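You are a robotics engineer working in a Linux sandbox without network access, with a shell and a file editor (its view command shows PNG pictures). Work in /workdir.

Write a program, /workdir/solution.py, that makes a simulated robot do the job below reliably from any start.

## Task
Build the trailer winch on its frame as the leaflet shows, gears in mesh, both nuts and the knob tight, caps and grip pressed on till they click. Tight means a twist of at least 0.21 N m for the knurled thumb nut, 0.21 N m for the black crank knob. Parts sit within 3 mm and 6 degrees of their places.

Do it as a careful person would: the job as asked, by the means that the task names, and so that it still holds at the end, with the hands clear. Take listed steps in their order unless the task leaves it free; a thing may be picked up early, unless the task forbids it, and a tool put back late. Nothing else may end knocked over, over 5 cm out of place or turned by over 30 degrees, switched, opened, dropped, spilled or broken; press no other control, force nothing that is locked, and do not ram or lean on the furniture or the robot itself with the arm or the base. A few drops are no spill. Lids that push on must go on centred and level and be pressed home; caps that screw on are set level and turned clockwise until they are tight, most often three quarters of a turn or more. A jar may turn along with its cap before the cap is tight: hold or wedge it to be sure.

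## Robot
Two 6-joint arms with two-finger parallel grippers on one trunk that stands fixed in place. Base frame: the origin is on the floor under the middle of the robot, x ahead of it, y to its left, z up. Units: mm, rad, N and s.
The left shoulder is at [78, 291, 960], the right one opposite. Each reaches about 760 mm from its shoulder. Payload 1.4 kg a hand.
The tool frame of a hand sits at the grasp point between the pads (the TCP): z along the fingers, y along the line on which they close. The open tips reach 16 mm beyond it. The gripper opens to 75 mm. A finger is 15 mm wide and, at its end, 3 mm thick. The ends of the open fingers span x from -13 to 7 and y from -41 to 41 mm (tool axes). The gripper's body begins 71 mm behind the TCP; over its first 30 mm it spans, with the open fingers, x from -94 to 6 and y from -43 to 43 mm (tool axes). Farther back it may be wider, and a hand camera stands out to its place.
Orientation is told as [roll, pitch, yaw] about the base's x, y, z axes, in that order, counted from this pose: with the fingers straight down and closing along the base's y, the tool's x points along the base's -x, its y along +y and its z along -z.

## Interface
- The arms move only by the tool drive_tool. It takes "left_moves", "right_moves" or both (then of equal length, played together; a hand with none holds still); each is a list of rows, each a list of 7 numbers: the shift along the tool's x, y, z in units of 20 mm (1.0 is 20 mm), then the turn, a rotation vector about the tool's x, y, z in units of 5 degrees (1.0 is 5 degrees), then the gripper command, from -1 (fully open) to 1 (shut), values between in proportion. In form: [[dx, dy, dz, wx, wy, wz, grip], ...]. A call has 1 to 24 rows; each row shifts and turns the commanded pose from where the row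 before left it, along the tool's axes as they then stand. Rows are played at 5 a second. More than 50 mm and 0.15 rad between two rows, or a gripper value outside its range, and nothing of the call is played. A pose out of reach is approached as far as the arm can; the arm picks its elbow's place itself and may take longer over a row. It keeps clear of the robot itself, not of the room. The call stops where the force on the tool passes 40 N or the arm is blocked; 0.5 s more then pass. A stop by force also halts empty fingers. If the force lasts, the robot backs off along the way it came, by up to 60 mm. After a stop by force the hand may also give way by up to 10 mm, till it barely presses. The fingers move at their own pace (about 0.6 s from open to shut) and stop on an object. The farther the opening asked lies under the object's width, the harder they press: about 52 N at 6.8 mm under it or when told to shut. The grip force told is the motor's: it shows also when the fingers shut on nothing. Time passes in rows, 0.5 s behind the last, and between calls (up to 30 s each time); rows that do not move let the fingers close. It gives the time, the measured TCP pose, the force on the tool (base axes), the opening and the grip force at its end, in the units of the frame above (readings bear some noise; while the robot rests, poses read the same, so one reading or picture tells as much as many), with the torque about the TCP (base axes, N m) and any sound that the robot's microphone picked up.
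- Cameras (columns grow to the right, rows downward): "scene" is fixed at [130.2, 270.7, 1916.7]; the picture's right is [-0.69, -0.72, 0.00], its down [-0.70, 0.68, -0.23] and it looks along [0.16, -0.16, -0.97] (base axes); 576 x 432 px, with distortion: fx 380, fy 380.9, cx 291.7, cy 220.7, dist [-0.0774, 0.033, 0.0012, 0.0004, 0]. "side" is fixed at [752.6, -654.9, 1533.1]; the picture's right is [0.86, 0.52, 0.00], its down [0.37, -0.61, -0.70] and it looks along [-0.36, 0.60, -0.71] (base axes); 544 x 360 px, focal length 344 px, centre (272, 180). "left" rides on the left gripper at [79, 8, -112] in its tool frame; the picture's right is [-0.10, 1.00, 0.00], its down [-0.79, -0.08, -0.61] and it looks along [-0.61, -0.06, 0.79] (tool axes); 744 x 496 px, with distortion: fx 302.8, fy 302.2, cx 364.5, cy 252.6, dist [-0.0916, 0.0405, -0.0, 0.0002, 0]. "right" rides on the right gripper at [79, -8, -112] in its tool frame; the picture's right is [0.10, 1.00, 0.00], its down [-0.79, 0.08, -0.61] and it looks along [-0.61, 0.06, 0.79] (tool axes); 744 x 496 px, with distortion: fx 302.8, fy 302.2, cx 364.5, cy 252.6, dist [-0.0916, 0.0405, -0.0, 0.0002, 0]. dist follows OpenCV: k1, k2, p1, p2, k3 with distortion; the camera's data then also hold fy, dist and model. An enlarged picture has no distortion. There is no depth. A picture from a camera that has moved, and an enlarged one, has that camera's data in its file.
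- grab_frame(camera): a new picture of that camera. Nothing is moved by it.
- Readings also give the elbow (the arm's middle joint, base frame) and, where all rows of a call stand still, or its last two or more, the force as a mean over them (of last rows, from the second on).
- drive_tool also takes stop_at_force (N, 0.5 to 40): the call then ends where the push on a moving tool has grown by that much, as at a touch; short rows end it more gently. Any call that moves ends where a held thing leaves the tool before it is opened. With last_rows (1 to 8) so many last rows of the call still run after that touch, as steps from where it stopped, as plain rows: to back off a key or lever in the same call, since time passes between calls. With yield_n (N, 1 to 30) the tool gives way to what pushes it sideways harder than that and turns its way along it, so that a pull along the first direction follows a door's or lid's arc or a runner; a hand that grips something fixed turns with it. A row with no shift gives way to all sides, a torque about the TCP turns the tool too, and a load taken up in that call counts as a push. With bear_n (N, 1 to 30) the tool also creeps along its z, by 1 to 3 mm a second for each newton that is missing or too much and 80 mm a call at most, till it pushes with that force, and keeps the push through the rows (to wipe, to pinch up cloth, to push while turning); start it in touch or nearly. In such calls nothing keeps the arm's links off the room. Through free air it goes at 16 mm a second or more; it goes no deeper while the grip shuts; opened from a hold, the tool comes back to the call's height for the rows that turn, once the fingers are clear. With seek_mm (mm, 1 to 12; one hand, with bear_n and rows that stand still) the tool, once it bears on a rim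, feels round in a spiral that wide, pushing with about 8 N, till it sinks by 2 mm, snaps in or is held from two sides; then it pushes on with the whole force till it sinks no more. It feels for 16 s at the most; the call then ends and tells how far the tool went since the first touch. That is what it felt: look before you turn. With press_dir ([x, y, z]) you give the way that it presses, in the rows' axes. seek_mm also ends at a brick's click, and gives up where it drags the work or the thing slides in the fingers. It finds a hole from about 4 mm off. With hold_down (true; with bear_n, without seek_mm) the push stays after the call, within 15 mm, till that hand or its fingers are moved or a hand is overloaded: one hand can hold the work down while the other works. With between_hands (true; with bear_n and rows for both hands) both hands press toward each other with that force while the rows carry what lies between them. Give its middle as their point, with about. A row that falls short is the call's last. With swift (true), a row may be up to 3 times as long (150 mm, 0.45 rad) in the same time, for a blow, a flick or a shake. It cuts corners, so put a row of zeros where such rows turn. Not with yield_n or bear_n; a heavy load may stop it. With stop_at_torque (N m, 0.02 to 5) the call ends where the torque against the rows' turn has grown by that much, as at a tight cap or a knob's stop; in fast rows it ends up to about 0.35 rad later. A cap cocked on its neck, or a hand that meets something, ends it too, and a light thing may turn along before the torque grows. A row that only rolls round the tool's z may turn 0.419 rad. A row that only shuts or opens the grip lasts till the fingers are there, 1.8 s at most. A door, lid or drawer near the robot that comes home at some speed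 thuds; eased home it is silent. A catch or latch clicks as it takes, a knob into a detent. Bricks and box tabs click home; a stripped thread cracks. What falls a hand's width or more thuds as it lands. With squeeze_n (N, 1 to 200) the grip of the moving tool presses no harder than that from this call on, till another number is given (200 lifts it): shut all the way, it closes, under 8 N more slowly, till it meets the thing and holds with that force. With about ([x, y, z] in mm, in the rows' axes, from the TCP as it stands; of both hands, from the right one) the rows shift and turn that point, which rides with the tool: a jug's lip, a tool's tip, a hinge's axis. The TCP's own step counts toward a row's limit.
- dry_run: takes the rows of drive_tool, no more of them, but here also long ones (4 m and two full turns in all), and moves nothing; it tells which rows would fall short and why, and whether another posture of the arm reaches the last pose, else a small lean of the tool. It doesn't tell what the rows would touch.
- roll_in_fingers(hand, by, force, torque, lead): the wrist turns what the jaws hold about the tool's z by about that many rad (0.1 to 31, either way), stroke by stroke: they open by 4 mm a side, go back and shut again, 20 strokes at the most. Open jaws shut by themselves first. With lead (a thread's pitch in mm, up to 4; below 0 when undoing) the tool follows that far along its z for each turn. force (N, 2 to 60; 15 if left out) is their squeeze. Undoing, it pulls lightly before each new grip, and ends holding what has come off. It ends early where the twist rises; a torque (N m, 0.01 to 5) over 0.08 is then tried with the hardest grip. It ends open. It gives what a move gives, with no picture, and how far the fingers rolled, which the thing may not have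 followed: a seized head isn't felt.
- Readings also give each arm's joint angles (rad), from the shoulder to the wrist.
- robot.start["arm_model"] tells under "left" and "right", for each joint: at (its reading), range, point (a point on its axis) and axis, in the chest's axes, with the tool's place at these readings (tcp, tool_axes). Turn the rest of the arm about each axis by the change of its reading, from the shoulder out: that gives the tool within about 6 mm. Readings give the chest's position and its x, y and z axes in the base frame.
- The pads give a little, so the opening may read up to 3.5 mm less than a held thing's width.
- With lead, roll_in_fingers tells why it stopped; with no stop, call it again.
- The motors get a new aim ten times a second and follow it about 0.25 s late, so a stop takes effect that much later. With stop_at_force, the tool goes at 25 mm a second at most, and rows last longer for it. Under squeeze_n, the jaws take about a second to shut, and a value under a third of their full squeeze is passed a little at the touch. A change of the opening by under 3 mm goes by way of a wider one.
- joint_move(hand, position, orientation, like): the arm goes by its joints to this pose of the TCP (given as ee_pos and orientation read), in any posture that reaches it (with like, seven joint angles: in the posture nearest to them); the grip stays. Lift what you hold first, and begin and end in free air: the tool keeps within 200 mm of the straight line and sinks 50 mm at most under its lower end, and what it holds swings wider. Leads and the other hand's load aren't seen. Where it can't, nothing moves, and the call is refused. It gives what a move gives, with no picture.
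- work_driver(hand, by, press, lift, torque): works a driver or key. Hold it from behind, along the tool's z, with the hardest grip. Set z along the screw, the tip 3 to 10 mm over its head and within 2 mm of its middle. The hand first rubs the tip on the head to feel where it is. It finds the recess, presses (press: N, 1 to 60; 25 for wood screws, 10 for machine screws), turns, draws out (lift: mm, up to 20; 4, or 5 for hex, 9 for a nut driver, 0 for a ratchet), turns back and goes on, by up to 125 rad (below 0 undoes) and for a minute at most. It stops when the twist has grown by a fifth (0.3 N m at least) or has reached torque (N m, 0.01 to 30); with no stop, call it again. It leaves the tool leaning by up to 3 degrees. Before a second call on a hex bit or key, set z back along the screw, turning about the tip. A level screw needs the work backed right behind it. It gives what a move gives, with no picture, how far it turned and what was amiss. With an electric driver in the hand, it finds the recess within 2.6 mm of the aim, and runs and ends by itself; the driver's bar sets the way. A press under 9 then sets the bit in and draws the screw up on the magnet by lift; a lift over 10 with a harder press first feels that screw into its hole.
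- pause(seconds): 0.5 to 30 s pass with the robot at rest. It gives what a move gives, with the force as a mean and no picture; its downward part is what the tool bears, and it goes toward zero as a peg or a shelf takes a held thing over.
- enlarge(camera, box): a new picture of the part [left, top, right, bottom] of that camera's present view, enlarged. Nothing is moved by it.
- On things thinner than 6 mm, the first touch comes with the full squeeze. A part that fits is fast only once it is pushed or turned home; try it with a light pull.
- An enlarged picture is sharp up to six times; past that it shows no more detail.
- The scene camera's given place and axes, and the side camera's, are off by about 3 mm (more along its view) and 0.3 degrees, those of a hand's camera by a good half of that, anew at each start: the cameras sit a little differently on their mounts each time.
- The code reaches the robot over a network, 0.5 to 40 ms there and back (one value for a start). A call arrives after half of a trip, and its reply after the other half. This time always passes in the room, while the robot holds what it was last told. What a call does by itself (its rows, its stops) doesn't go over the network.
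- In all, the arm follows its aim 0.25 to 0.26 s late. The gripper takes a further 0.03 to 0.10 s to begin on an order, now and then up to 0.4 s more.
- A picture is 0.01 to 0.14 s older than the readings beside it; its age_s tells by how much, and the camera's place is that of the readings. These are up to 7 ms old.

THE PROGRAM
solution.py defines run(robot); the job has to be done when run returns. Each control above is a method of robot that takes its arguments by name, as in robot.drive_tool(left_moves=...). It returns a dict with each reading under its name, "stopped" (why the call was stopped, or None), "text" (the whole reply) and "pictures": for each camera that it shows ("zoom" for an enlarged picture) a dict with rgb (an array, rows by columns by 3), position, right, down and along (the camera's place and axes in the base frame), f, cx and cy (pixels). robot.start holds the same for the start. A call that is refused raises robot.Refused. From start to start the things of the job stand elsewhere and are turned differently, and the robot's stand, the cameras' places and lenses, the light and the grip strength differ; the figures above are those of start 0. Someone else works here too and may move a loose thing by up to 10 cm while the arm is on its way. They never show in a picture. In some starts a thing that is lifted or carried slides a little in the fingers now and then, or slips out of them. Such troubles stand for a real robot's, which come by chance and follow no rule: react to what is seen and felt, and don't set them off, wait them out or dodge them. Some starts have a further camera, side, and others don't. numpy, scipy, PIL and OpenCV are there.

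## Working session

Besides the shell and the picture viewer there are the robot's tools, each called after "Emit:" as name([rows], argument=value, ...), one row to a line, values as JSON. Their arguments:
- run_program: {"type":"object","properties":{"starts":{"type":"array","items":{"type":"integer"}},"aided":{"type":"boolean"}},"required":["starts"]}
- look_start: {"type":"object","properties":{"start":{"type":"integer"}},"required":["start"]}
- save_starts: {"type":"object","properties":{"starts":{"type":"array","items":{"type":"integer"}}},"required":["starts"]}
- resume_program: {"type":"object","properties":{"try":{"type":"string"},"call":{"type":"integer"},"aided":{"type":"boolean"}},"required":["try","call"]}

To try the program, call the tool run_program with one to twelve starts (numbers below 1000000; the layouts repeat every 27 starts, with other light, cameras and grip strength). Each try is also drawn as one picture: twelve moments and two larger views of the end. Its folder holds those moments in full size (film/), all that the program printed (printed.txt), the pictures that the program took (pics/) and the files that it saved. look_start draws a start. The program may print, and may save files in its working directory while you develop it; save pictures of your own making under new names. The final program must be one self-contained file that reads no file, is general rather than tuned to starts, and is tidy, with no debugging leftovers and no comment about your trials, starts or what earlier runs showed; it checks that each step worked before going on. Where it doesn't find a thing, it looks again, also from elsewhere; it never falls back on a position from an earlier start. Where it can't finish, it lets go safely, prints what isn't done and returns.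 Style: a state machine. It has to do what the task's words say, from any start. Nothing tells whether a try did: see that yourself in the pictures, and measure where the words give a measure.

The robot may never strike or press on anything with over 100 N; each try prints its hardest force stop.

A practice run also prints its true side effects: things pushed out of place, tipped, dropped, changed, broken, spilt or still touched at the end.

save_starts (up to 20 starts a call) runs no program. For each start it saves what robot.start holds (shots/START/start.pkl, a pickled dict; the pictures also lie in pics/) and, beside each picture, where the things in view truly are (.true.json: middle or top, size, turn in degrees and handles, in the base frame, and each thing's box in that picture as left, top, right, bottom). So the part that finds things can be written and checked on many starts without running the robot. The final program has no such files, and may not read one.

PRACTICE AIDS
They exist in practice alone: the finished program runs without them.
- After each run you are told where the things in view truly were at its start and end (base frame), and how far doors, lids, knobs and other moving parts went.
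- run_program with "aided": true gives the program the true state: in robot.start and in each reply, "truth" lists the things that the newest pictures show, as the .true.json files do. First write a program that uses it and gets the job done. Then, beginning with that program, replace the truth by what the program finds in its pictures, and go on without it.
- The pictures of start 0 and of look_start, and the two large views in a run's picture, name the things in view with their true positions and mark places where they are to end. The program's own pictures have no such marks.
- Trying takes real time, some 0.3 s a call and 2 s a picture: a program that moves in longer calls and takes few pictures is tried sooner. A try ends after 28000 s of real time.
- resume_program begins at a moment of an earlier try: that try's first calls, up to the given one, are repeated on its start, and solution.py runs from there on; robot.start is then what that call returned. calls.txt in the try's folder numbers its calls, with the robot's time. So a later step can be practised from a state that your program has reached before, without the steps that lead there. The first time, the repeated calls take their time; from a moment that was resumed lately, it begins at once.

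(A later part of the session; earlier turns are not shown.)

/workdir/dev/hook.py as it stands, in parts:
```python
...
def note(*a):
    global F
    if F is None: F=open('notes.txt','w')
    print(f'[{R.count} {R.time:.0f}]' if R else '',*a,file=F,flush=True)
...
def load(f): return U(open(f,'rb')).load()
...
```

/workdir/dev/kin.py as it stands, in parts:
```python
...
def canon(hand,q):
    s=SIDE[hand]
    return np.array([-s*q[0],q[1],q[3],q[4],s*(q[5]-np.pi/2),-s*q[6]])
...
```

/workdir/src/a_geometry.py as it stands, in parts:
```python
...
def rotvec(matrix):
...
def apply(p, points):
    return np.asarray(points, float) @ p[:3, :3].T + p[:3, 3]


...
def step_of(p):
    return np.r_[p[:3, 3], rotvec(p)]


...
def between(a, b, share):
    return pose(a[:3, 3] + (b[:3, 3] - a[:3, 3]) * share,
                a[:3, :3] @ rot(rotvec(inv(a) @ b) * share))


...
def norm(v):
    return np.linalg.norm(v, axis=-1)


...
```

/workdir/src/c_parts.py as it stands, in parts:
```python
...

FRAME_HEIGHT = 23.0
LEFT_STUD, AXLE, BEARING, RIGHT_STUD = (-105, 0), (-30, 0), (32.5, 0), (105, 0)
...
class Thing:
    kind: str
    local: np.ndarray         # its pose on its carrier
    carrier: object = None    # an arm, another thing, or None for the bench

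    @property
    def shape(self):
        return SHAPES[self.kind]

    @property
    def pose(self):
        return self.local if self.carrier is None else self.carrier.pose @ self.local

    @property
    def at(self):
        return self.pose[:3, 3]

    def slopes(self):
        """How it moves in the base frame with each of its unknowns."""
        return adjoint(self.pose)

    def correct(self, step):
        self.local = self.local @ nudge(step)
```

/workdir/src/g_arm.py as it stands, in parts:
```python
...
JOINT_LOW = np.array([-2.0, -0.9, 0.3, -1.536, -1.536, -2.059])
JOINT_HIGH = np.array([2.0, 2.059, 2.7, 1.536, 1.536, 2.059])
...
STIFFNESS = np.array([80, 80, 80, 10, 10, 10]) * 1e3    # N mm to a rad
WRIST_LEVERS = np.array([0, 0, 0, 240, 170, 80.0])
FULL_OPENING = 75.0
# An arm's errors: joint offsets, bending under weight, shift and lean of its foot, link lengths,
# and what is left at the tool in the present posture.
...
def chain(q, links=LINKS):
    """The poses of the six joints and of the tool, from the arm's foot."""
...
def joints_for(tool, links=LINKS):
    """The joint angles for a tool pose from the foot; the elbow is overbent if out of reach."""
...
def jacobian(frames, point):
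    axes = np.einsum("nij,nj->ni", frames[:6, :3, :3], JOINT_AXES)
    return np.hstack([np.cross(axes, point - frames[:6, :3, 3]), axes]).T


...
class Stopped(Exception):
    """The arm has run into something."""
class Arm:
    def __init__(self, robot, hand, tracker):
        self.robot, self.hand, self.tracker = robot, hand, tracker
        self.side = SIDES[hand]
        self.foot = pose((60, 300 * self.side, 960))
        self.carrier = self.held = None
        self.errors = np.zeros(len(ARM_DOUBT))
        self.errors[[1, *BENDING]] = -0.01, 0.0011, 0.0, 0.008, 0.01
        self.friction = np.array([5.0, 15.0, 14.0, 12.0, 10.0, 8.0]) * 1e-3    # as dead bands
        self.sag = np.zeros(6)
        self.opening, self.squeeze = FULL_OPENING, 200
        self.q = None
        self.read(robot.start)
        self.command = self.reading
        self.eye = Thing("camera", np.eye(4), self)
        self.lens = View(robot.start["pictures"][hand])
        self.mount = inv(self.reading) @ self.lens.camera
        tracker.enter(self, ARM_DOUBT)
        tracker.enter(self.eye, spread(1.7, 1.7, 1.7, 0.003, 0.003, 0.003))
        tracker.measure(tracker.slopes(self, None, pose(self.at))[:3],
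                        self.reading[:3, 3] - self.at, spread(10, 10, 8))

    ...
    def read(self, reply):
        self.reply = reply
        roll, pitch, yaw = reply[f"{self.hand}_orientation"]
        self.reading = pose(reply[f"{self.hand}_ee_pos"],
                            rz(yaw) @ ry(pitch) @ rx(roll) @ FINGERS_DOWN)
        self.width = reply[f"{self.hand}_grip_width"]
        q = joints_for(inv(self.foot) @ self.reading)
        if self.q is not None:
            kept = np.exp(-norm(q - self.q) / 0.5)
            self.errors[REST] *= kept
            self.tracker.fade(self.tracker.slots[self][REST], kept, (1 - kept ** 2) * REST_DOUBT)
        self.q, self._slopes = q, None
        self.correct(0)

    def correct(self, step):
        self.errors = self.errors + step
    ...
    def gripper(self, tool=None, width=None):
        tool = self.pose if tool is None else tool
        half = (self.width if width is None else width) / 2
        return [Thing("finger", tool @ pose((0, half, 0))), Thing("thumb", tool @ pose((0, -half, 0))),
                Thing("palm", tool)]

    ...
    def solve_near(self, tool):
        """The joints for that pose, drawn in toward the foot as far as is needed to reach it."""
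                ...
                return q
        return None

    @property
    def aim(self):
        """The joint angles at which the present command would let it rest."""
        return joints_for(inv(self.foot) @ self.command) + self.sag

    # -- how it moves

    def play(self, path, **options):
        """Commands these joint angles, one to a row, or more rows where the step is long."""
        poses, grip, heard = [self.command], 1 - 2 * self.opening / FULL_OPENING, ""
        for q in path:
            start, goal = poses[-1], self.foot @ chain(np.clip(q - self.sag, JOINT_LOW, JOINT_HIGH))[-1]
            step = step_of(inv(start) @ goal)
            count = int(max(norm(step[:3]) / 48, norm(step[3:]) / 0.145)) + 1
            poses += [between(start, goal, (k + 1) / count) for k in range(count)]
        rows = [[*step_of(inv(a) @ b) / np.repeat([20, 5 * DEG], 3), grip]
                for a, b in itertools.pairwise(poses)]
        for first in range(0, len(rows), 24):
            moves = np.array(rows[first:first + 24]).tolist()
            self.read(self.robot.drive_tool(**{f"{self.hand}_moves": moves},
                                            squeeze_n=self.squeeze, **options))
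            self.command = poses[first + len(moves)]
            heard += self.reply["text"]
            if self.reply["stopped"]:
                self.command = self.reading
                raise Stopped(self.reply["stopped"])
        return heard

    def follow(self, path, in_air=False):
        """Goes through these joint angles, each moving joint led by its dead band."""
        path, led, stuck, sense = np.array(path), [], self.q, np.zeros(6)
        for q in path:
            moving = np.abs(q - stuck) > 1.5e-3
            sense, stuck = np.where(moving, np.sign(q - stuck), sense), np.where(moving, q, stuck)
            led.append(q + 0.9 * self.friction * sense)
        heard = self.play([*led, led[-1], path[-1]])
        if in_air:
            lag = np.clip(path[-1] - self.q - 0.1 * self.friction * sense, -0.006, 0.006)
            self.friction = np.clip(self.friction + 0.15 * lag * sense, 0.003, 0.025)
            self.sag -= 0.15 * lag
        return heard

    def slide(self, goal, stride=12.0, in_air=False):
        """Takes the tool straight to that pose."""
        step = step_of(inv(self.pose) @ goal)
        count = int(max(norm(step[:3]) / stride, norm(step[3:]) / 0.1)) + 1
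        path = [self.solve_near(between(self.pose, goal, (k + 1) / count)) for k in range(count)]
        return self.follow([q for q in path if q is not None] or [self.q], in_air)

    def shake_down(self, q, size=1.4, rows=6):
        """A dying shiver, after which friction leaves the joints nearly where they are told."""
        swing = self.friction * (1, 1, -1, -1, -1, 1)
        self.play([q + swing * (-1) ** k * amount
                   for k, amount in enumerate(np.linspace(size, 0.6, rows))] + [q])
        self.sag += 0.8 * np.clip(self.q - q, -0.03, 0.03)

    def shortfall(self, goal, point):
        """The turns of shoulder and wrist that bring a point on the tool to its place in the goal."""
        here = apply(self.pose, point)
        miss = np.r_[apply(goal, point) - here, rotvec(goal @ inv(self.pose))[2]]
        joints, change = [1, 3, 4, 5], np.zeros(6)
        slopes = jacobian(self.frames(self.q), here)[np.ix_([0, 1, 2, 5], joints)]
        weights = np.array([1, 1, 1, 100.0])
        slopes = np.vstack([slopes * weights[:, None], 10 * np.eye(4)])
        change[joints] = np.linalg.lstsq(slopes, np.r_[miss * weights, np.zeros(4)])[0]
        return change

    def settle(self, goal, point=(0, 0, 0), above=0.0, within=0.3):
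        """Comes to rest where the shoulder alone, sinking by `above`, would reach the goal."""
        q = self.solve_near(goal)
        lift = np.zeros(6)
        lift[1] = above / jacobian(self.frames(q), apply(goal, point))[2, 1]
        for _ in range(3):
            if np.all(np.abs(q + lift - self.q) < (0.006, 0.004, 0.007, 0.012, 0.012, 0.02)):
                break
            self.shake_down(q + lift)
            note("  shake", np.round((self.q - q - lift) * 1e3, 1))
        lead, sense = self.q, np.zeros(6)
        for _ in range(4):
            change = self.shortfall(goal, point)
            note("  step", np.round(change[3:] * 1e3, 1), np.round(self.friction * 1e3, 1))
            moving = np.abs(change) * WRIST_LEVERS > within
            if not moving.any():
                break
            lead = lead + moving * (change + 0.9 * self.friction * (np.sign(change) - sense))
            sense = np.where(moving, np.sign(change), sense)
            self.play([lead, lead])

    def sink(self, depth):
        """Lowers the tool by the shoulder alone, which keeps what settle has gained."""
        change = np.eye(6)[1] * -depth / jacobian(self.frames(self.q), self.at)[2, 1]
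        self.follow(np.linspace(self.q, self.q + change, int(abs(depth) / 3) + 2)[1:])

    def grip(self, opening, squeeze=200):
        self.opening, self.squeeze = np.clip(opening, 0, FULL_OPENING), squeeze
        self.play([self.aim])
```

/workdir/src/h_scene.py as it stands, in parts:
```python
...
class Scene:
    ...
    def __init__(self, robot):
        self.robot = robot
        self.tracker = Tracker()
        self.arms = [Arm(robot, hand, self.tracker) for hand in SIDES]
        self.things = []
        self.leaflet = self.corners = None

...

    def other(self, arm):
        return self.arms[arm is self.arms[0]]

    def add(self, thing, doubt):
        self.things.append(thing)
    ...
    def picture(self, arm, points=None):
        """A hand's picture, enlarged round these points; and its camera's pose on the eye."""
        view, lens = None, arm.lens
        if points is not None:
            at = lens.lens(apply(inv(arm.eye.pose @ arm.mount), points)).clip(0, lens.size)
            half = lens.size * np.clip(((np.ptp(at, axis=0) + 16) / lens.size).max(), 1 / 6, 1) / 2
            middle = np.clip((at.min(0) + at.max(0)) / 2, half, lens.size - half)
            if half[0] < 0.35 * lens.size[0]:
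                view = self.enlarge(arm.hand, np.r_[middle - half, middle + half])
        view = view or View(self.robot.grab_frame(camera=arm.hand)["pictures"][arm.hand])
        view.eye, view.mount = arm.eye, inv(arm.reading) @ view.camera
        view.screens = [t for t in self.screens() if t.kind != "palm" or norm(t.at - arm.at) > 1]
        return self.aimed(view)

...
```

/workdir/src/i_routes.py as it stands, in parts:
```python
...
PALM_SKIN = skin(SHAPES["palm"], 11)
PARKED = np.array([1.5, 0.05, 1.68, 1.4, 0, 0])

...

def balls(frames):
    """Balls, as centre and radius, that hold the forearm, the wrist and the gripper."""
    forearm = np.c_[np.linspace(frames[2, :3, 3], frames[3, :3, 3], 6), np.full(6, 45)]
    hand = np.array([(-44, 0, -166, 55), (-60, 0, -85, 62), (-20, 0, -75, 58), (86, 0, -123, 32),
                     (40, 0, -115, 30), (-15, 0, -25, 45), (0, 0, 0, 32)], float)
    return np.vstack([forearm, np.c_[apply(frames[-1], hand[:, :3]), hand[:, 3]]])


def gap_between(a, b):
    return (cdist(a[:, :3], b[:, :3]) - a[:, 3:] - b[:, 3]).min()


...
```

```bash
cd /workdir && python3 - <<'E'
import pickle,numpy as np,glob,json,sys; sys.path[:0]=['src','dev']
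import kin
np.set_printoptions(precision=1,suppress=True,linewidth=220)
for s in (1,2):
  L=[l for l in pickle.load(open(f'/workdir/runs/015_start{s}/log.pkl','rb')) if l[0]=='drive_tool']
  for (n,k,r),(n2,k2,r2) in zip(L,L[1:]):
    for h in ('left','right'):
        if h+'_moves' in k and h+'_moves' not in k2: print(h,len(k[h+'_moves']),r['time_s'],np.subtract(r2[h+'_ee_pos'],r[h+'_ee_pos']),(kin.canon(h,r2[h+'_joint angles'])-kin.canon(h,r[h+'_joint angles']))*1e3, 'dt',round(r2['time_s']-r['time_s'],1))
for f in sorted(glob.glob('runs/015_start2/pics/*.json'))[22:26]: print(f,open(f).read().replace('\n','').replace('  ',''))
E
```

```text
left 23 5.2 [0.5 0.  0.1] [ 1.  0.  0.  2. -5.  2.] dt 3.5
right 12 40.2 [0.  0.  0.1] [ 0. -2.  2.  0.  0.  0.] dt 5.9
left 17 75.2 [-0.2 -0.8  0.7] [-1.  0. -2.  0.  0.  0.] dt 1.1
right 1 76.3 [0. 0. 0.] [0. 0. 1. 0. 0. 0.] dt 2.2
left 14 142.1 [-0.1  0.2 -0.5] [2. 0. 0. 0. 2. 0.] dt 3.1
right 11 145.2 [ 0.4 -0.5  0.3] [-2. -2.  0. -2.  0. -1.] dt 2.4
left 21 4.8 [-0.1  0.2  0. ] [ 0.  0.  0. -2.  0.  1.] dt 3.5
right 12 42.0 [0.3 0.  0.4] [-2.  0. -2.  0.  0.  0.] dt 5.7
left 18 79.9 [-3.3  2.  -0.2] [ 0.  2.  0. 14.  0. 14.] dt 3.8
right 15 83.7 [-0.1  0.2  0.1] [ 0.  0.  0. -2.  0.  0.] dt 2.2
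left 14 151.2 [ 0.   0.1 -0.3] [0. 0. 0. 0. 0. 0.] dt 3.8
right 15 155.0 [-0.1  0.2 -0.1] [0. 0. 0. 0. 0. 0.] dt 2.3
left 19 313.3 [ 0.3 -0.3  0.1] [ 0.  0.  0.  0. -2.  0.] dt 3.8
right 15 317.1 [-0.1  0.   0. ] [0. 0. 0. 0. 0. 0.] dt 2.0
left 4 347.6 [0.  0.1 0. ] [ 0.  0. -2.  0.  0.  0.] dt 5.3
right 2 385.9 [-1.3 -5.7  1.3] [ -3.   0.  -2.  21.  -9. -10.] dt 5.4
left 3 392.0 [-0.2  0.  -0.2] [0. 0. 2. 0. 0. 0.] dt 3.2
right 10 461.2 [1.3 0.5 1.4] [ 0.  0. -5. -2.  0. -2.] dt 4.3
runs/015_start2/pics/030_left.json {"position": [264.2, 147.4, 1058.3], "right": [0.7038, 0.7098, 0.0286], "down": [0.3595, -0.3907, 0.8474], "along": [0.6126, -0.586, -0.5303], "f": 302.8, "cx": 364.5, "cy": 252.6, "fy": 302.2, "dist": [-0.0916, 0.0405, -0.0, 0.0002, 0], "model": "radial", "age_s": 0.041}
runs/015_start2/pics/032_left.json {"position": [334.8, 130.8, 1021.7], "right": [-0.1887, 0.9796, 0.0683], "down": [0.6475, 0.0719, 0.7586], "along": [0.7383, 0.1874, -0.6479], "f": 302.8, "cx": 364.5, "cy": 252.6, "fy": 302.2, "dist": [-0.0916, 0.0405, -0.0, 0.0002, 0], "model": "radial", "age_s": 0.041}
runs/015_start2/pics/035_left.json {"position": [388.3, 356.1, 998.4], "right": [0.7814, 0.6242, 0.0041], "down": [0.3128, -0.3974, 0.8627], "along": [0.5401, -0.6727, -0.5056], "f": 302.8, "cx": 364.5, "cy": 252.6, "fy": 302.2, "dist": [-0.0916, 0.0405, -0.0, 0.0002, 0], "model": "radial", "age_s": 0.041}
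runs/015_start2/pics/038_zoom.json {"position": [229.6, 254.9, 918.7], "right": [-0.3789, 0.925, 0.0297], "down": [0.7768, 0.3005, 0.5533], "along": [0.5029, 0.2327, -0.8325], "f": 1750.0, "cx": 360.2, "cy": 570.0, "age_s": 0.037}
```

```bash
cd /workdir && python3 - <<'E'
import re
p='src/g_arm.py'; s=open(p).read()
s=s.replace("WRIST_LEVERS = np.array([0, 0, 0, 240, 170, 80.0])\n","")
s=s.replace('''        self.carrier = self.held = None
''','''        self.carrier = self.held = self.partner = None
''')
s=s.replace('''        self.sag = np.zeros(6)
''','''        self.sag = np.zeros(6)
        self.lift, self.load_point = 0.0, np.zeros(3)    # the upward force it is to exert, and where
''')
s=s.replace('''        self.command = self.reading
        self.eye''','''        self.command, self.aim = self.reading, self.q
        self.eye''')
s=s.replace('''        self.reply = reply
        roll, pitch, yaw = reply[f"{self.hand}_orientation"]
        self.reading = pose(reply[f"{self.hand}_ee_pos"],
                            rz(yaw) @ ry(pitch) @ rx(roll) @ FINGERS_DOWN)
        self.width = reply[f"{self.hand}_grip_width"]
        q = joints_for(inv(self.foot) @ self.reading)
''','''        self.width = reply[f"{self.hand}_grip_width"]
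        self.force = np.array(reply[f"{self.hand}_contact_force"])
        self.torque = np.array(reply[f"{self.hand}_torque"])
        roll, pitch, yaw = reply[f"{self.hand}_orientation"]
        self.observe(pose(reply[f"{self.hand}_ee_pos"], rz(yaw) @ ry(pitch) @ rx(roll) @ FINGERS_DOWN))

    def observe(self, reading):
        self.reading = reading
        q = joints_for(inv(self.foot) @ reading)
''')
i=s.index("    @property\n    def aim")
s=s[:i]+'''    # -- how it moves

    def command_for(self, q):
        """The pose to command, so that the soft joints rest at these angles under their load."""
        frames = chain(q)
        give = jacobian(frames, apply(frames[-1], self.load_point))[2] * self.lift / STIFFNESS
        return self.foot @ chain(np.clip(q - self.sag + give, JOINT_LOW, JOINT_HIGH))[-1]

    def rows_for(self, path):
        """One row to each of these joint angles, or more where the step is long; and their poses."""
        poses, grip = [self.command], 1 - 2 * self.opening / FULL_OPENING
        for goal in map(self.command_for, path):
            start = poses[-1]
            step = step_of(inv(start) @ goal)
            count = int(max(norm(step[:3]) / 48, norm(step[3:]) / 0.145)) + 1
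            poses += [between(start, goal, (k + 1) / count) for k in range(count)]
        rows = [[*step_of(inv(a) @ b) / np.repeat([20, 5 * DEG], 3), grip]
                for a, b in itertools.pairwise(poses)]
        return np.array(rows).tolist(), poses[1:]

    def play(self, path):
        """Commands these joint angles; gives what the robot had to tell."""
        (rows, poses), told = self.rows_for(path), ""
        for first in range(0, len(rows), 24):
            reply = self.robot.drive_tool(**{f"{self.hand}_moves": rows[first:first + 24]},
                                          squeeze_n=self.squeeze)
            self.read(reply)
            self.partner.read(reply)
            told += reply["text"]
            if reply["stopped"] or "out of reach" in reply["text"]:
                self.command, self.aim = self.reading, self.q
                raise Stopped(reply["stopped"] or "out of reach")
        self.command, self.aim = poses[-1], path[-1]
        return told

    def follow(self, path):
        """Goes through these joint angles, each moving joint led by its dead band."""
        led, stuck, sense = [], self.q, np.zeros(6)
        for q in path:
            moving = np.abs(q - stuck) > 1.5e-3
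            sense, stuck = np.where(moving, np.sign(q - stuck), sense), np.where(moving, q, stuck)
            led.append(q + 0.8 * self.friction * sense)
        return self.play([*led, led[-1], path[-1]])

    def line(self, goal, stride):
        """The joint angles along the tool's straight way to that pose."""
        step = step_of(inv(self.pose) @ goal)
        count = int(max(norm(step[:3]) / stride, norm(step[3:]) / 0.1)) + 1
        path = [self.solve_near(between(self.pose, goal, (k + 1) / count)) for k in range(count)]
        return [q for q in path if q is not None] or [self.q]

    def slide(self, goal, stride=12.0):
        return self.follow(self.line(goal, stride))

    def shiver(self, q, rows=10):
        """A dying shiver, after which friction leaves the joints nearly where they are told."""
        swing = self.friction * (1, 1, -1, 1, 1, 1)
        self.play([q + swing * (-1) ** (k + 1) * size
                   for k, size in enumerate(np.linspace(1.7, 0.7, rows))] + [q])

    def settle(self, goal, point=(0, 0, 0), above=0.0, within=0.7):
        """Comes to rest in free air where sinking by `above` would bring the point to its goal."""
        q, place = self.solve_near(goal), apply(goal, point)
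        way = jacobian(self.frames(q), place)[:3, 1]
        q[1] += above / way[2]
        for attempt in range(6):
            off = apply(self.pose, point) - place
            miss = norm(off - way * off[2] / way[2])
            note("  settle", np.round((self.q - q) * 1e3, 1), "miss %.1f dz %.1f" % (miss, off[2] - above), np.round(self.sag * 1e3))
            turn = norm(rotvec(inv(goal) @ self.pose))
            if max(miss, 0.6 * abs(off[2] - above), 50 * turn) < within * max(1, 0.4 * attempt):
                break
            self.shiver(q)
            self.sag += 0.7 * np.clip(self.q - q, -0.02, 0.02)
            self.sag = self.sag.clip(-0.04, 0.04)

    def sink(self, depth):
        """Lowers the tool by the shoulder alone, which keeps what settle has gained."""
        change = np.eye(6)[1] * -depth / jacobian(self.frames(self.q), self.at)[2, 1]
        self.follow(np.linspace(self.q, self.q + change, int(abs(depth) / 5) + 2)[1:])

    def grip(self, opening, squeeze=200):
        self.opening, self.squeeze = np.clip(opening, 0, FULL_OPENING), squeeze
        self.play([self.aim])
'''
s=s.replace('''        self.friction = np.array([5.0, 15.0, 14.0, 12.0, 10.0, 8.0]) * 1e-3    # as dead bands
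''','').replace("self.friction","FRICTION").replace("FULL_OPENING = 75.0\n","FRICTION = np.array([7, 16, 13, 12, 12, 8]) * 1e-3       # as dead bands\nFULL_OPENING = 75.0\n")
open(p,'w').write(s)
p='src/h_scene.py'; s=open(p).read()
s=s.replace('''        self.things = []
''','''        self.arms[1].partner, self.arms[0].partner = self.arms
        self.things = []
''',1).replace('''    def other(self, arm):
        return self.arms[arm is self.arms[0]]

''','')
s=s.replace('''        view.eye, view.mount = arm.eye, inv(arm.reading) @ view.camera
''','''        arm.observe(view.camera @ inv(arm.mount))
        view.eye, view.mount = arm.eye, arm.mount
''')
open(p,'w').write(s)
p='src/c_parts.py'; s=open(p).read()
s=s.replace("FRAME_HEIGHT = 23.0","FRAME_HEIGHT = 24.0"); open(p,'w').write(s)
E
grep -n "other(\|in_air" src/*.py; cat dev/p1.py dev/m3.py dev/m1.py; sed -n 1,40p dev/shp.py; grep -h "robot's body" runs/015*/notes.txt | cut -c1-200; ls /tmp/*.pkl
```

```text
src/i_routes.py:71:    other = scene.other(arm)
src/i_routes.py:126:    other = scene.other(arm)
src/i_routes.py:129:    arm.follow(path, in_air=True)
src/l_skills.py:32:    arm.slide(raised(thing.pose @ grasp.tool, 3), in_air=True)
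src/l_skills.py:88:        self.helper, self.guide = scene.other(arm), scene.one(step.guide)
src/l_skills.py:115:            self.helper.follow(plan_route(scene, self.helper, q)[0], in_air=True)
import sys; sys.path[:0]=['/workdir/src','/workdir/dev']
import hook,pickle,time,a_geometry
a_geometry.note=print
from k_steps import *
for s in sys.argv[1:]:
    sc,_=pickle.load(open(f'runs/012_start{s}/state0.pkl','rb')); done=[]; print('frame',sc.one('frame').at)
    for st in STEPS:
        th=min((t for t in sc.all(st.kind) if t not in done),key=lambda t:norm(t.at-seat_of(sc,st)[:3,3])); done.append(th)
        for k in range(3):
            t0=time.time(); m=plan_step(sc,st,th)
            if m.final: print('     drop',drop_height(m.target@m.grasp.tool,m.grasp.width,neighbours(sc,m.target[:3,3],th),st.depth),'time %.1f'%(time.time()-t0))
            th.carrier=None; th.local=m.target
            if m.final: break
from m1 import *
import e_survey
ims=[]
for s in map(int,sys.argv[1:]):
    m=pickle.load(open(f'/tmp/map{s}.pkl','rb')); t0=time.time(); L=[]; e_survey.note=lambda *a:L.append(f'{a[1]} {a[2][:3]}')
    free,corners,leaf=find_bench(m); T=[leaf]
    for k in MARKS:
        for t in find(m,k,free,740+dict(frame=23,plate=14,washer=19).get(k,0),1+(k in('washer','nut','tube'))): T.append(t); cover(m,free,t)
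    G=truth(s); E=np.array([min((t.at-g.at for t in T if t.kind==g.kind),key=norm,default=np.ones(3)*999)[:2] for g in G if g.kind!='shaft'])
    print(s,len(T),round(time.time()-t0),np.median(E,0),abs(E-np.median(E,0)).max(0),*L)
    T.append(Thing('rack',raised(T[2].pose,-14))); im=draw(m,T[1:]); cv2.line(im,*np.int32(m.pixels(apply(leaf.pose,[[-210,0,0],[210,0,0]]))),(255,0,0),3); cv2.line(im,*np.int32(m.pixels(apply(leaf.pose,[[-210,85,284],[210,85,284]]))),(255,0,0),3); ims.append(im)
    pickle.dump((T,corners),open(f'/tmp/world{s}.pkl','wb'))
sheet(ims[:4],'view/m3.png',2,950)
from shp import *
from e_survey import *
import time
def pics(d): 
    S=sorted(glob.glob(d+'/pics/*scene.png'))[1]; w=View(load(S)); Z=[]
    for z in sorted(glob.glob(d+'/pics/*zoom.png'))[:22]:
        v=View(load(z))
        if norm(v.camera[:3,3]-w.camera[:3,3])>20: break
        Z.append(v)
    return w,Z
if __name__=='__main__':
  ims=[]
  for s in (2,5,8,9,12,14,18,19,25):
    t=time.time(); m=overhead_map(*pics(f'runs/011_start{s}')); print(time.time()-t); ims.append(np.clip(m.rgb[:,:,::-1],0,255).astype(np.uint8)); pickle.dump(m,open(f'/tmp/map{s}.pkl','wb'))
  sheet(ims,'view/m1.png',3,700)
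from util import *
from d_vision import *
def ns(k): return type('P',(),k)
def gear(n,tip,root,wt,wm,wr,ph):
    mid=(tip+root)/2
    return toothed(n,[(-wr,root),(-wm,mid),(-wt,tip),(wt,tip),(wm,mid),(wr,root)],ph)
def lobed(r,d,p): a=np.arange(0,360,3)*DEG; return polar(r-d*(0.5-0.5*np.cos(5*(a-90*DEG)))**p,a)
def pawl_outline(g):
    a=np.arcsin(g.w/g.r); return np.vstack([polar(g.r,np.linspace(a-np.pi,np.pi-a,60)),[(-g.l,g.t),(-g.l,-g.t)]])
def crank_outline(g):
    o=rounded(g.x1-g.x0,2*g.w0,g.rr,((g.x1+g.x0)/2,0)); o[:,1]-=np.sign(o[:,1])*(o[:,0]>50)*(g.w0-g.w1); return o
def knob(g):
    s=Shape().rod(g.s,0,g.z).rim(lobed(g.r,g.d,g.p),g.z,-1).rim(lobed(g.e,g.d,g.p),g.h).core(g.e-g.d,g.z,g.h).rim(circle(g.ins),g.h).rim(circle(g.hole),g.h)
    for at in polar(g.r-6,np.arange(18,360,72)*DEG): s.flank(6,g.z,g.h-1,at).core(6,g.z,g.h-1,at)
    return s
DEF={
'washer':(dict(r=16,h=3,hole=6.8),lambda g:Shape().rod(g.r,0,g.h).rim(circle(g.hole),g.h)),
'drum':(dict(tip=52.5,root=46.9,wt=.08,wm=.2,wr=.3,g0=0,g1=8,r=27,h=51,ring=10.7,hole=7.1),lambda g:Shape().prism(gear(40,g.tip,g.root,g.wt,g.wm,g.wr,0),g.g0,g.g1).core(g.root,0,g.g1).rod(g.r,g.g1,g.h).rim(circle(g.ring),g.h).rim(circle(g.hole),g.h)),
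'cheek':(dict(r=40,t=2,hub=13,h=12,hole=6.8),lambda g:Shape().rod(g.r,0,g.t).rod(g.hub,g.t,g.h).rim(circle(g.hole),g.h)),
'shaft':(dict(tip=15,root=9.4,wt=.06,wm=.2,wr=.26,p0=16,p1=26,af=15,x1=37,r=7,s1=110,af2=10,x2=119,tr=3.8,h=130,e=2.5),lambda g:Shape().prism(gear(10,g.tip,g.root,g.wt,g.wm,g.wr,90*DEG),g.p0,g.p1).core(g.root,g.p0,g.p1).prism(hexagon(g.af),g.p1,g.x1).core(g.af/2,g.p1,g.x1).rod(g.r,g.x1,g.s1).prism(hexagon(g.af2),g.s1,g.x2).core(g.af2/2,g.s1,g.x2).pin(g.tr,g.x2,g.h,g.e,1.5)),
'ring':(dict(tip=18,root=14.5,k=0.05,h=10,af=16),lambda g:Shape().prism(toothed(12,[(0,g.tip),(g.k,g.root)]),0,g.h).core(g.root,0,g.h).rim(hexagon(g.af),g.h)),
'pawl':(dict(r=9,w=7,l=35,t=.7,h=10,hole=4.7),lambda g:Shape().prism(pawl_outline(g),0,g.h).core(g.r,0,g.h).rim(circle(g.hole),g.h)),
'tube':(dict(r=9.5,h=70,hole=4.7),lambda g:Shape().rod(g.r,0,g.h).rim(circle(g.hole),g.h)),
'plate':(dict(l=250,w=48,rr=12,h=4,h1=4.5,h2=6.5,h3=10),lambda g:Shape().slab(g.l,g.w,g.rr,0,g.h).rim(circle(g.h1,(105,0)),g.h).rim(circle(g.h1,(-105,0)),g.h).rim(circle(g.h2,(-30,0)),g.h).rim(circle(g.h3,(32.5,0)),g.h)),
'bush':(dict(r=13.5,s=9.5,z=3.5,h=13,hole=7.3),lambda g:Shape().rod(g.s,0,g.z).rod(g.r,g.z,g.h).rim(circle(g.hole),g.h)),
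'crank':(dict(x0=-13,x1=125,w0=13.3,w1=10,rr=6,t=10,af=11,px=115,pr=5,h=50,e=4),lambda g:Shape().prism(crank_outline(g),0,g.t).box((-11,-9,0),(123,9,g.t)).rim(hexagon(g.af),g.t).pin(g.pr,g.t,g.h,g.e,1,(g.px,0))),
'nut':(dict(r=14.2,s=10,z=5,z1=12.8,e=13,h=14,hole=4.8,ins=8.5),lambda g:Shape().rod(g.s,0,g.z).rod(g.r,g.z,g.z1).core(g.e,g.z,g.h).rim(circle(g.e),g.h).rim(circle(g.ins),g.h).rim(circle(g.hole),g.h)),
'knob':(dict(r=17,d=3,p=1,s=8.5,z=5,h=16,e=15.8,ins=8.5,hole=4.5),lambda g:knob(g)),
'ycap':(dict(r=8,h=12,e=7.3),lambda g:Shape().pin(g.r,0,g.h,g.e,1.5)),
'bcap':(dict(r=11,h=14,e=10.3),lambda g:Shape().pin(g.r,0,g.h,g.e,1.5)),
'grip':(dict(r=12.5,h=62,e=10.5),lambda g:Shape().pin(g.r,0,g.h,g.e,3)),
'block':(dict(w=50,h=20),lambda g:Shape().slab(g.w,g.w,0,0,g.h)),
'stand':(dict(l=100,w=40,t=6,r=9,z=19,pr=5,ph=26),lambda g:Shape().slab(g.l,g.w,0,0,g.t).flank(g.r,g.t,g.z,(28,0)).flank(g.r,g.t,g.z,(-28,0)).rod(16,g.z,g.z+3,(28,0)).rod(16,g.z,g.z+3,(-28,0)).pin(g.pr,g.z,g.ph,4,1,(28,0)).pin(g.pr,g.z,g.ph,4,1,(-28,0))),
}
def maker(k): return lambda **p: DEF[k][1](ns(p))
KINDS='washer washer drum cheek shaft ring pawl tube tube plate bush crank nut nut knob'.split()+['yellow cap']
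OFFS={'pawl':-13,'crank':56}
def truth(s,T=None):
    if T is None: T=json.load(open(f'/workdir/shots/{s}/pics/000_scene.true.json'))['things']
    return [Thing(k,upright(*t['centre'][:2],t['foot_top_z'][0],t['yaw']*DEG)@pose((-OFFS.get(k,0),0,0))) for k,t in zip(KINDS,T)]
[247 391]   REPLY left hand out of reach, approached as far as the arm can: row 23 (row 23: the arm would meet the robot's body; short by 40.0 mm and 0.105 rad)
[248 392]   REPLY left hand out of reach, approached as far as the arm can: row 1 (row 1: the arm would meet the robot's body; short by 21.0 mm and 0.0 rad)
/tmp/map12.pkl
/tmp/map14.pkl
/tmp/map18.pkl
/tmp/map19.pkl
/tmp/map2.pkl
/tmp/map25.pkl
/tmp/map5.pkl
/tmp/map8.pkl
/tmp/map9.pkl
/tmp/obs.pkl
/tmp/world12.pkl
/tmp/world14.pkl
/tmp/world18.pkl
/tmp/world19.pkl
/tmp/world2.pkl
/tmp/world25.pkl
/tmp/world5.pkl
/tmp/world8.pkl
/tmp/world9.pkl
```

```bash
cd /workdir && python3 - <<'E'
p='src/i_routes.py'; s=open(p).read()
i=s.index("def balls"); j=s.index("def gap_between")
s=s[:i]+'''def balls(frames):
    """Balls, as centre and radius, that hold the forearm, the wrist and the gripper."""
    joints = frames[ARM_BALLS[:, 0]]
    centres = np.einsum("nij,nj->ni", joints[:, :3, :3], ARM_BALLS[:, 1:4]) + joints[:, :3, 3]
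    return np.c_[centres, ARM_BALLS[:, 4]]


'''+s[j:]
s=s.replace("PARKED = ",'''# The joint that each ball rides on (6 is the tool), its centre there, and its radius.
ARM_BALLS = np.array([
    *((2, 0, 0, z, 52) for z in range(0, 251, 50)), (3, -66, 0, 80, 38), (5, 0, 0, 0, 42),
    (5, 0, 0, 50, 40), *((6, x, y, -72, 26) for x in (-78, -12) for y in (-46, 0, 46)),
    (6, 86, 0, -123, 30), (6, 40, 0, -115, 26), *((6, x, y, z, 22) for x, z in ((-22, -30), (0, 0))
                                                  for y in (-28, 28))])
PARKED = ''')
s=s.replace("scene.other(arm)","arm.partner").replace(", in_air=True","")
open(p,'w').write(s)
E
cat > dev/c4.py <<'E'
exec(open('dev/c2.py').read().split('# capsules')[0])
g=np.array([gap_between(balls(a),balls(b)) for a,b,s in S]); print(np.sort(g[sg<0])[::-1][:20],np.percentile(g[sg<0],[0,10,50]))
for f,s in B:
    b=balls(f); b=b[b[:,2]-b[:,3]<960]; 
    if len(b): k=np.argmin(b[:,0]-b[:,3]); print(s,b[k],b[k,0]-b[k,3]) if b[k,0]-b[k,3]<200 else 0
E
python3 dev/c4.py
```

```text
[ 10.    1.9  -0.5  -0.6  -2.9  -3.8  -4.9  -4.9  -5.4  -5.7  -6.2  -7.3  -8.8  -9.   -9.   -9.   -9.7  -9.9 -10.4 -10.5] [-44.2 -34.1 -21.4]
1 [213.   83.3 971.   26. ] 186.95498246414198
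1 [174.3  37.1 930.9  26. ] 148.33590014768015
-1 [163.8  27.5 926.2  26. ] 137.84935187119424
1 [ 28.9 -41.2 943.6  30. ] -1.1375587641203708
-1 [ 15.4 -59.2 937.1  30. ] -14.596432022795653
1 [163.2 -14.  971.5  26. ] 137.15559469408277
1 [187.2 248.8 954.1  30. ] 157.19076451444647
1 [100.9  -9.4 904.8  30. ] 70.87832083384015
1 [219.1 107.4 909.5  26. ] 193.06254385727908
1 [129.3  47.8 924.9  30. ] 99.3202972993837
1 [123.3  68.2 988.5  30. ] 93.28049233357308
-1 [116.3  57.8 984.7  30. ] 86.32614644841499
1 [106.6 150.  966.8  30. ] 76.62932454595992
1 [110.8 -13.9 938.2  30. ] 80.75517957216238
-1 [102.4 -28.6 931.9  30. ] 72.38543775725739
1 [ 52.9   1.7 912.7  30. ] 22.864131061509113
-1 [ 41.3 -14.  904.5  30. ] 11.32018184639881
1 [174.4 137.7 916.6  30. ] 144.44304214608917
-1 [171.3 127.3 909.3  30. ] 141.31239226303984
1 [ 79.  127.9 917.7  30. ] 49.01970576583179
1 [148.9  87.5 951.   22. ] 126.89754798037617
1 [109.3  55.8 900.   30. ] 79.26809997440444
-1 [103.5  42.9 892.   30. ] 73.53932039287756
1 [216.1 -28.6 900.7  26. ] 190.07628957298652
1 [176.9 -63.9 900.7  26. ] 150.93139959679337
-1 [ 166.4 -143.7  894.6   26. ] 140.41468708192969
1 [183.3 114.9 968.6  26. ] 157.28736628520835
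1 [127.7 108.2 982.9  30. ] 97.70320393248407
-1 [119.   96.1 978.1  30. ] 89.01586483821508
1 [169.7  -6.5 916.7  22. ] 147.74371425292827
1 [ 142.  -136.8  913.1   30. ] 112.02822878083217
1 [204.2 294.2 893.4  30. ] 174.1977971771065
1 [ 110.1 -114.7  967.9   26. ] 84.10005381198735
1 [116.2 223.6 964.6  30. ] 86.16146530788139
1 [214.6  66.4 923.6  22. ] 192.57861269835357
1 [209.8 -28.  973.9  22. ] 187.8077913775616
1 [166.3 -19.6 929.6  22. ] 144.33758670373425
1 [165.1 139.1 966.9  30. ] 135.10095079450292
-1 [159.3 126.3 960.8  30. ] 129.3220727576837
1 [ 108.2 -116.2  959.3   22. ] 86.19137099824874
1 [139.   40.6 924.4  30. ] 108.95589179312935
1 [128.3  20.6 959.7  30. ] 98.27142981116657
```

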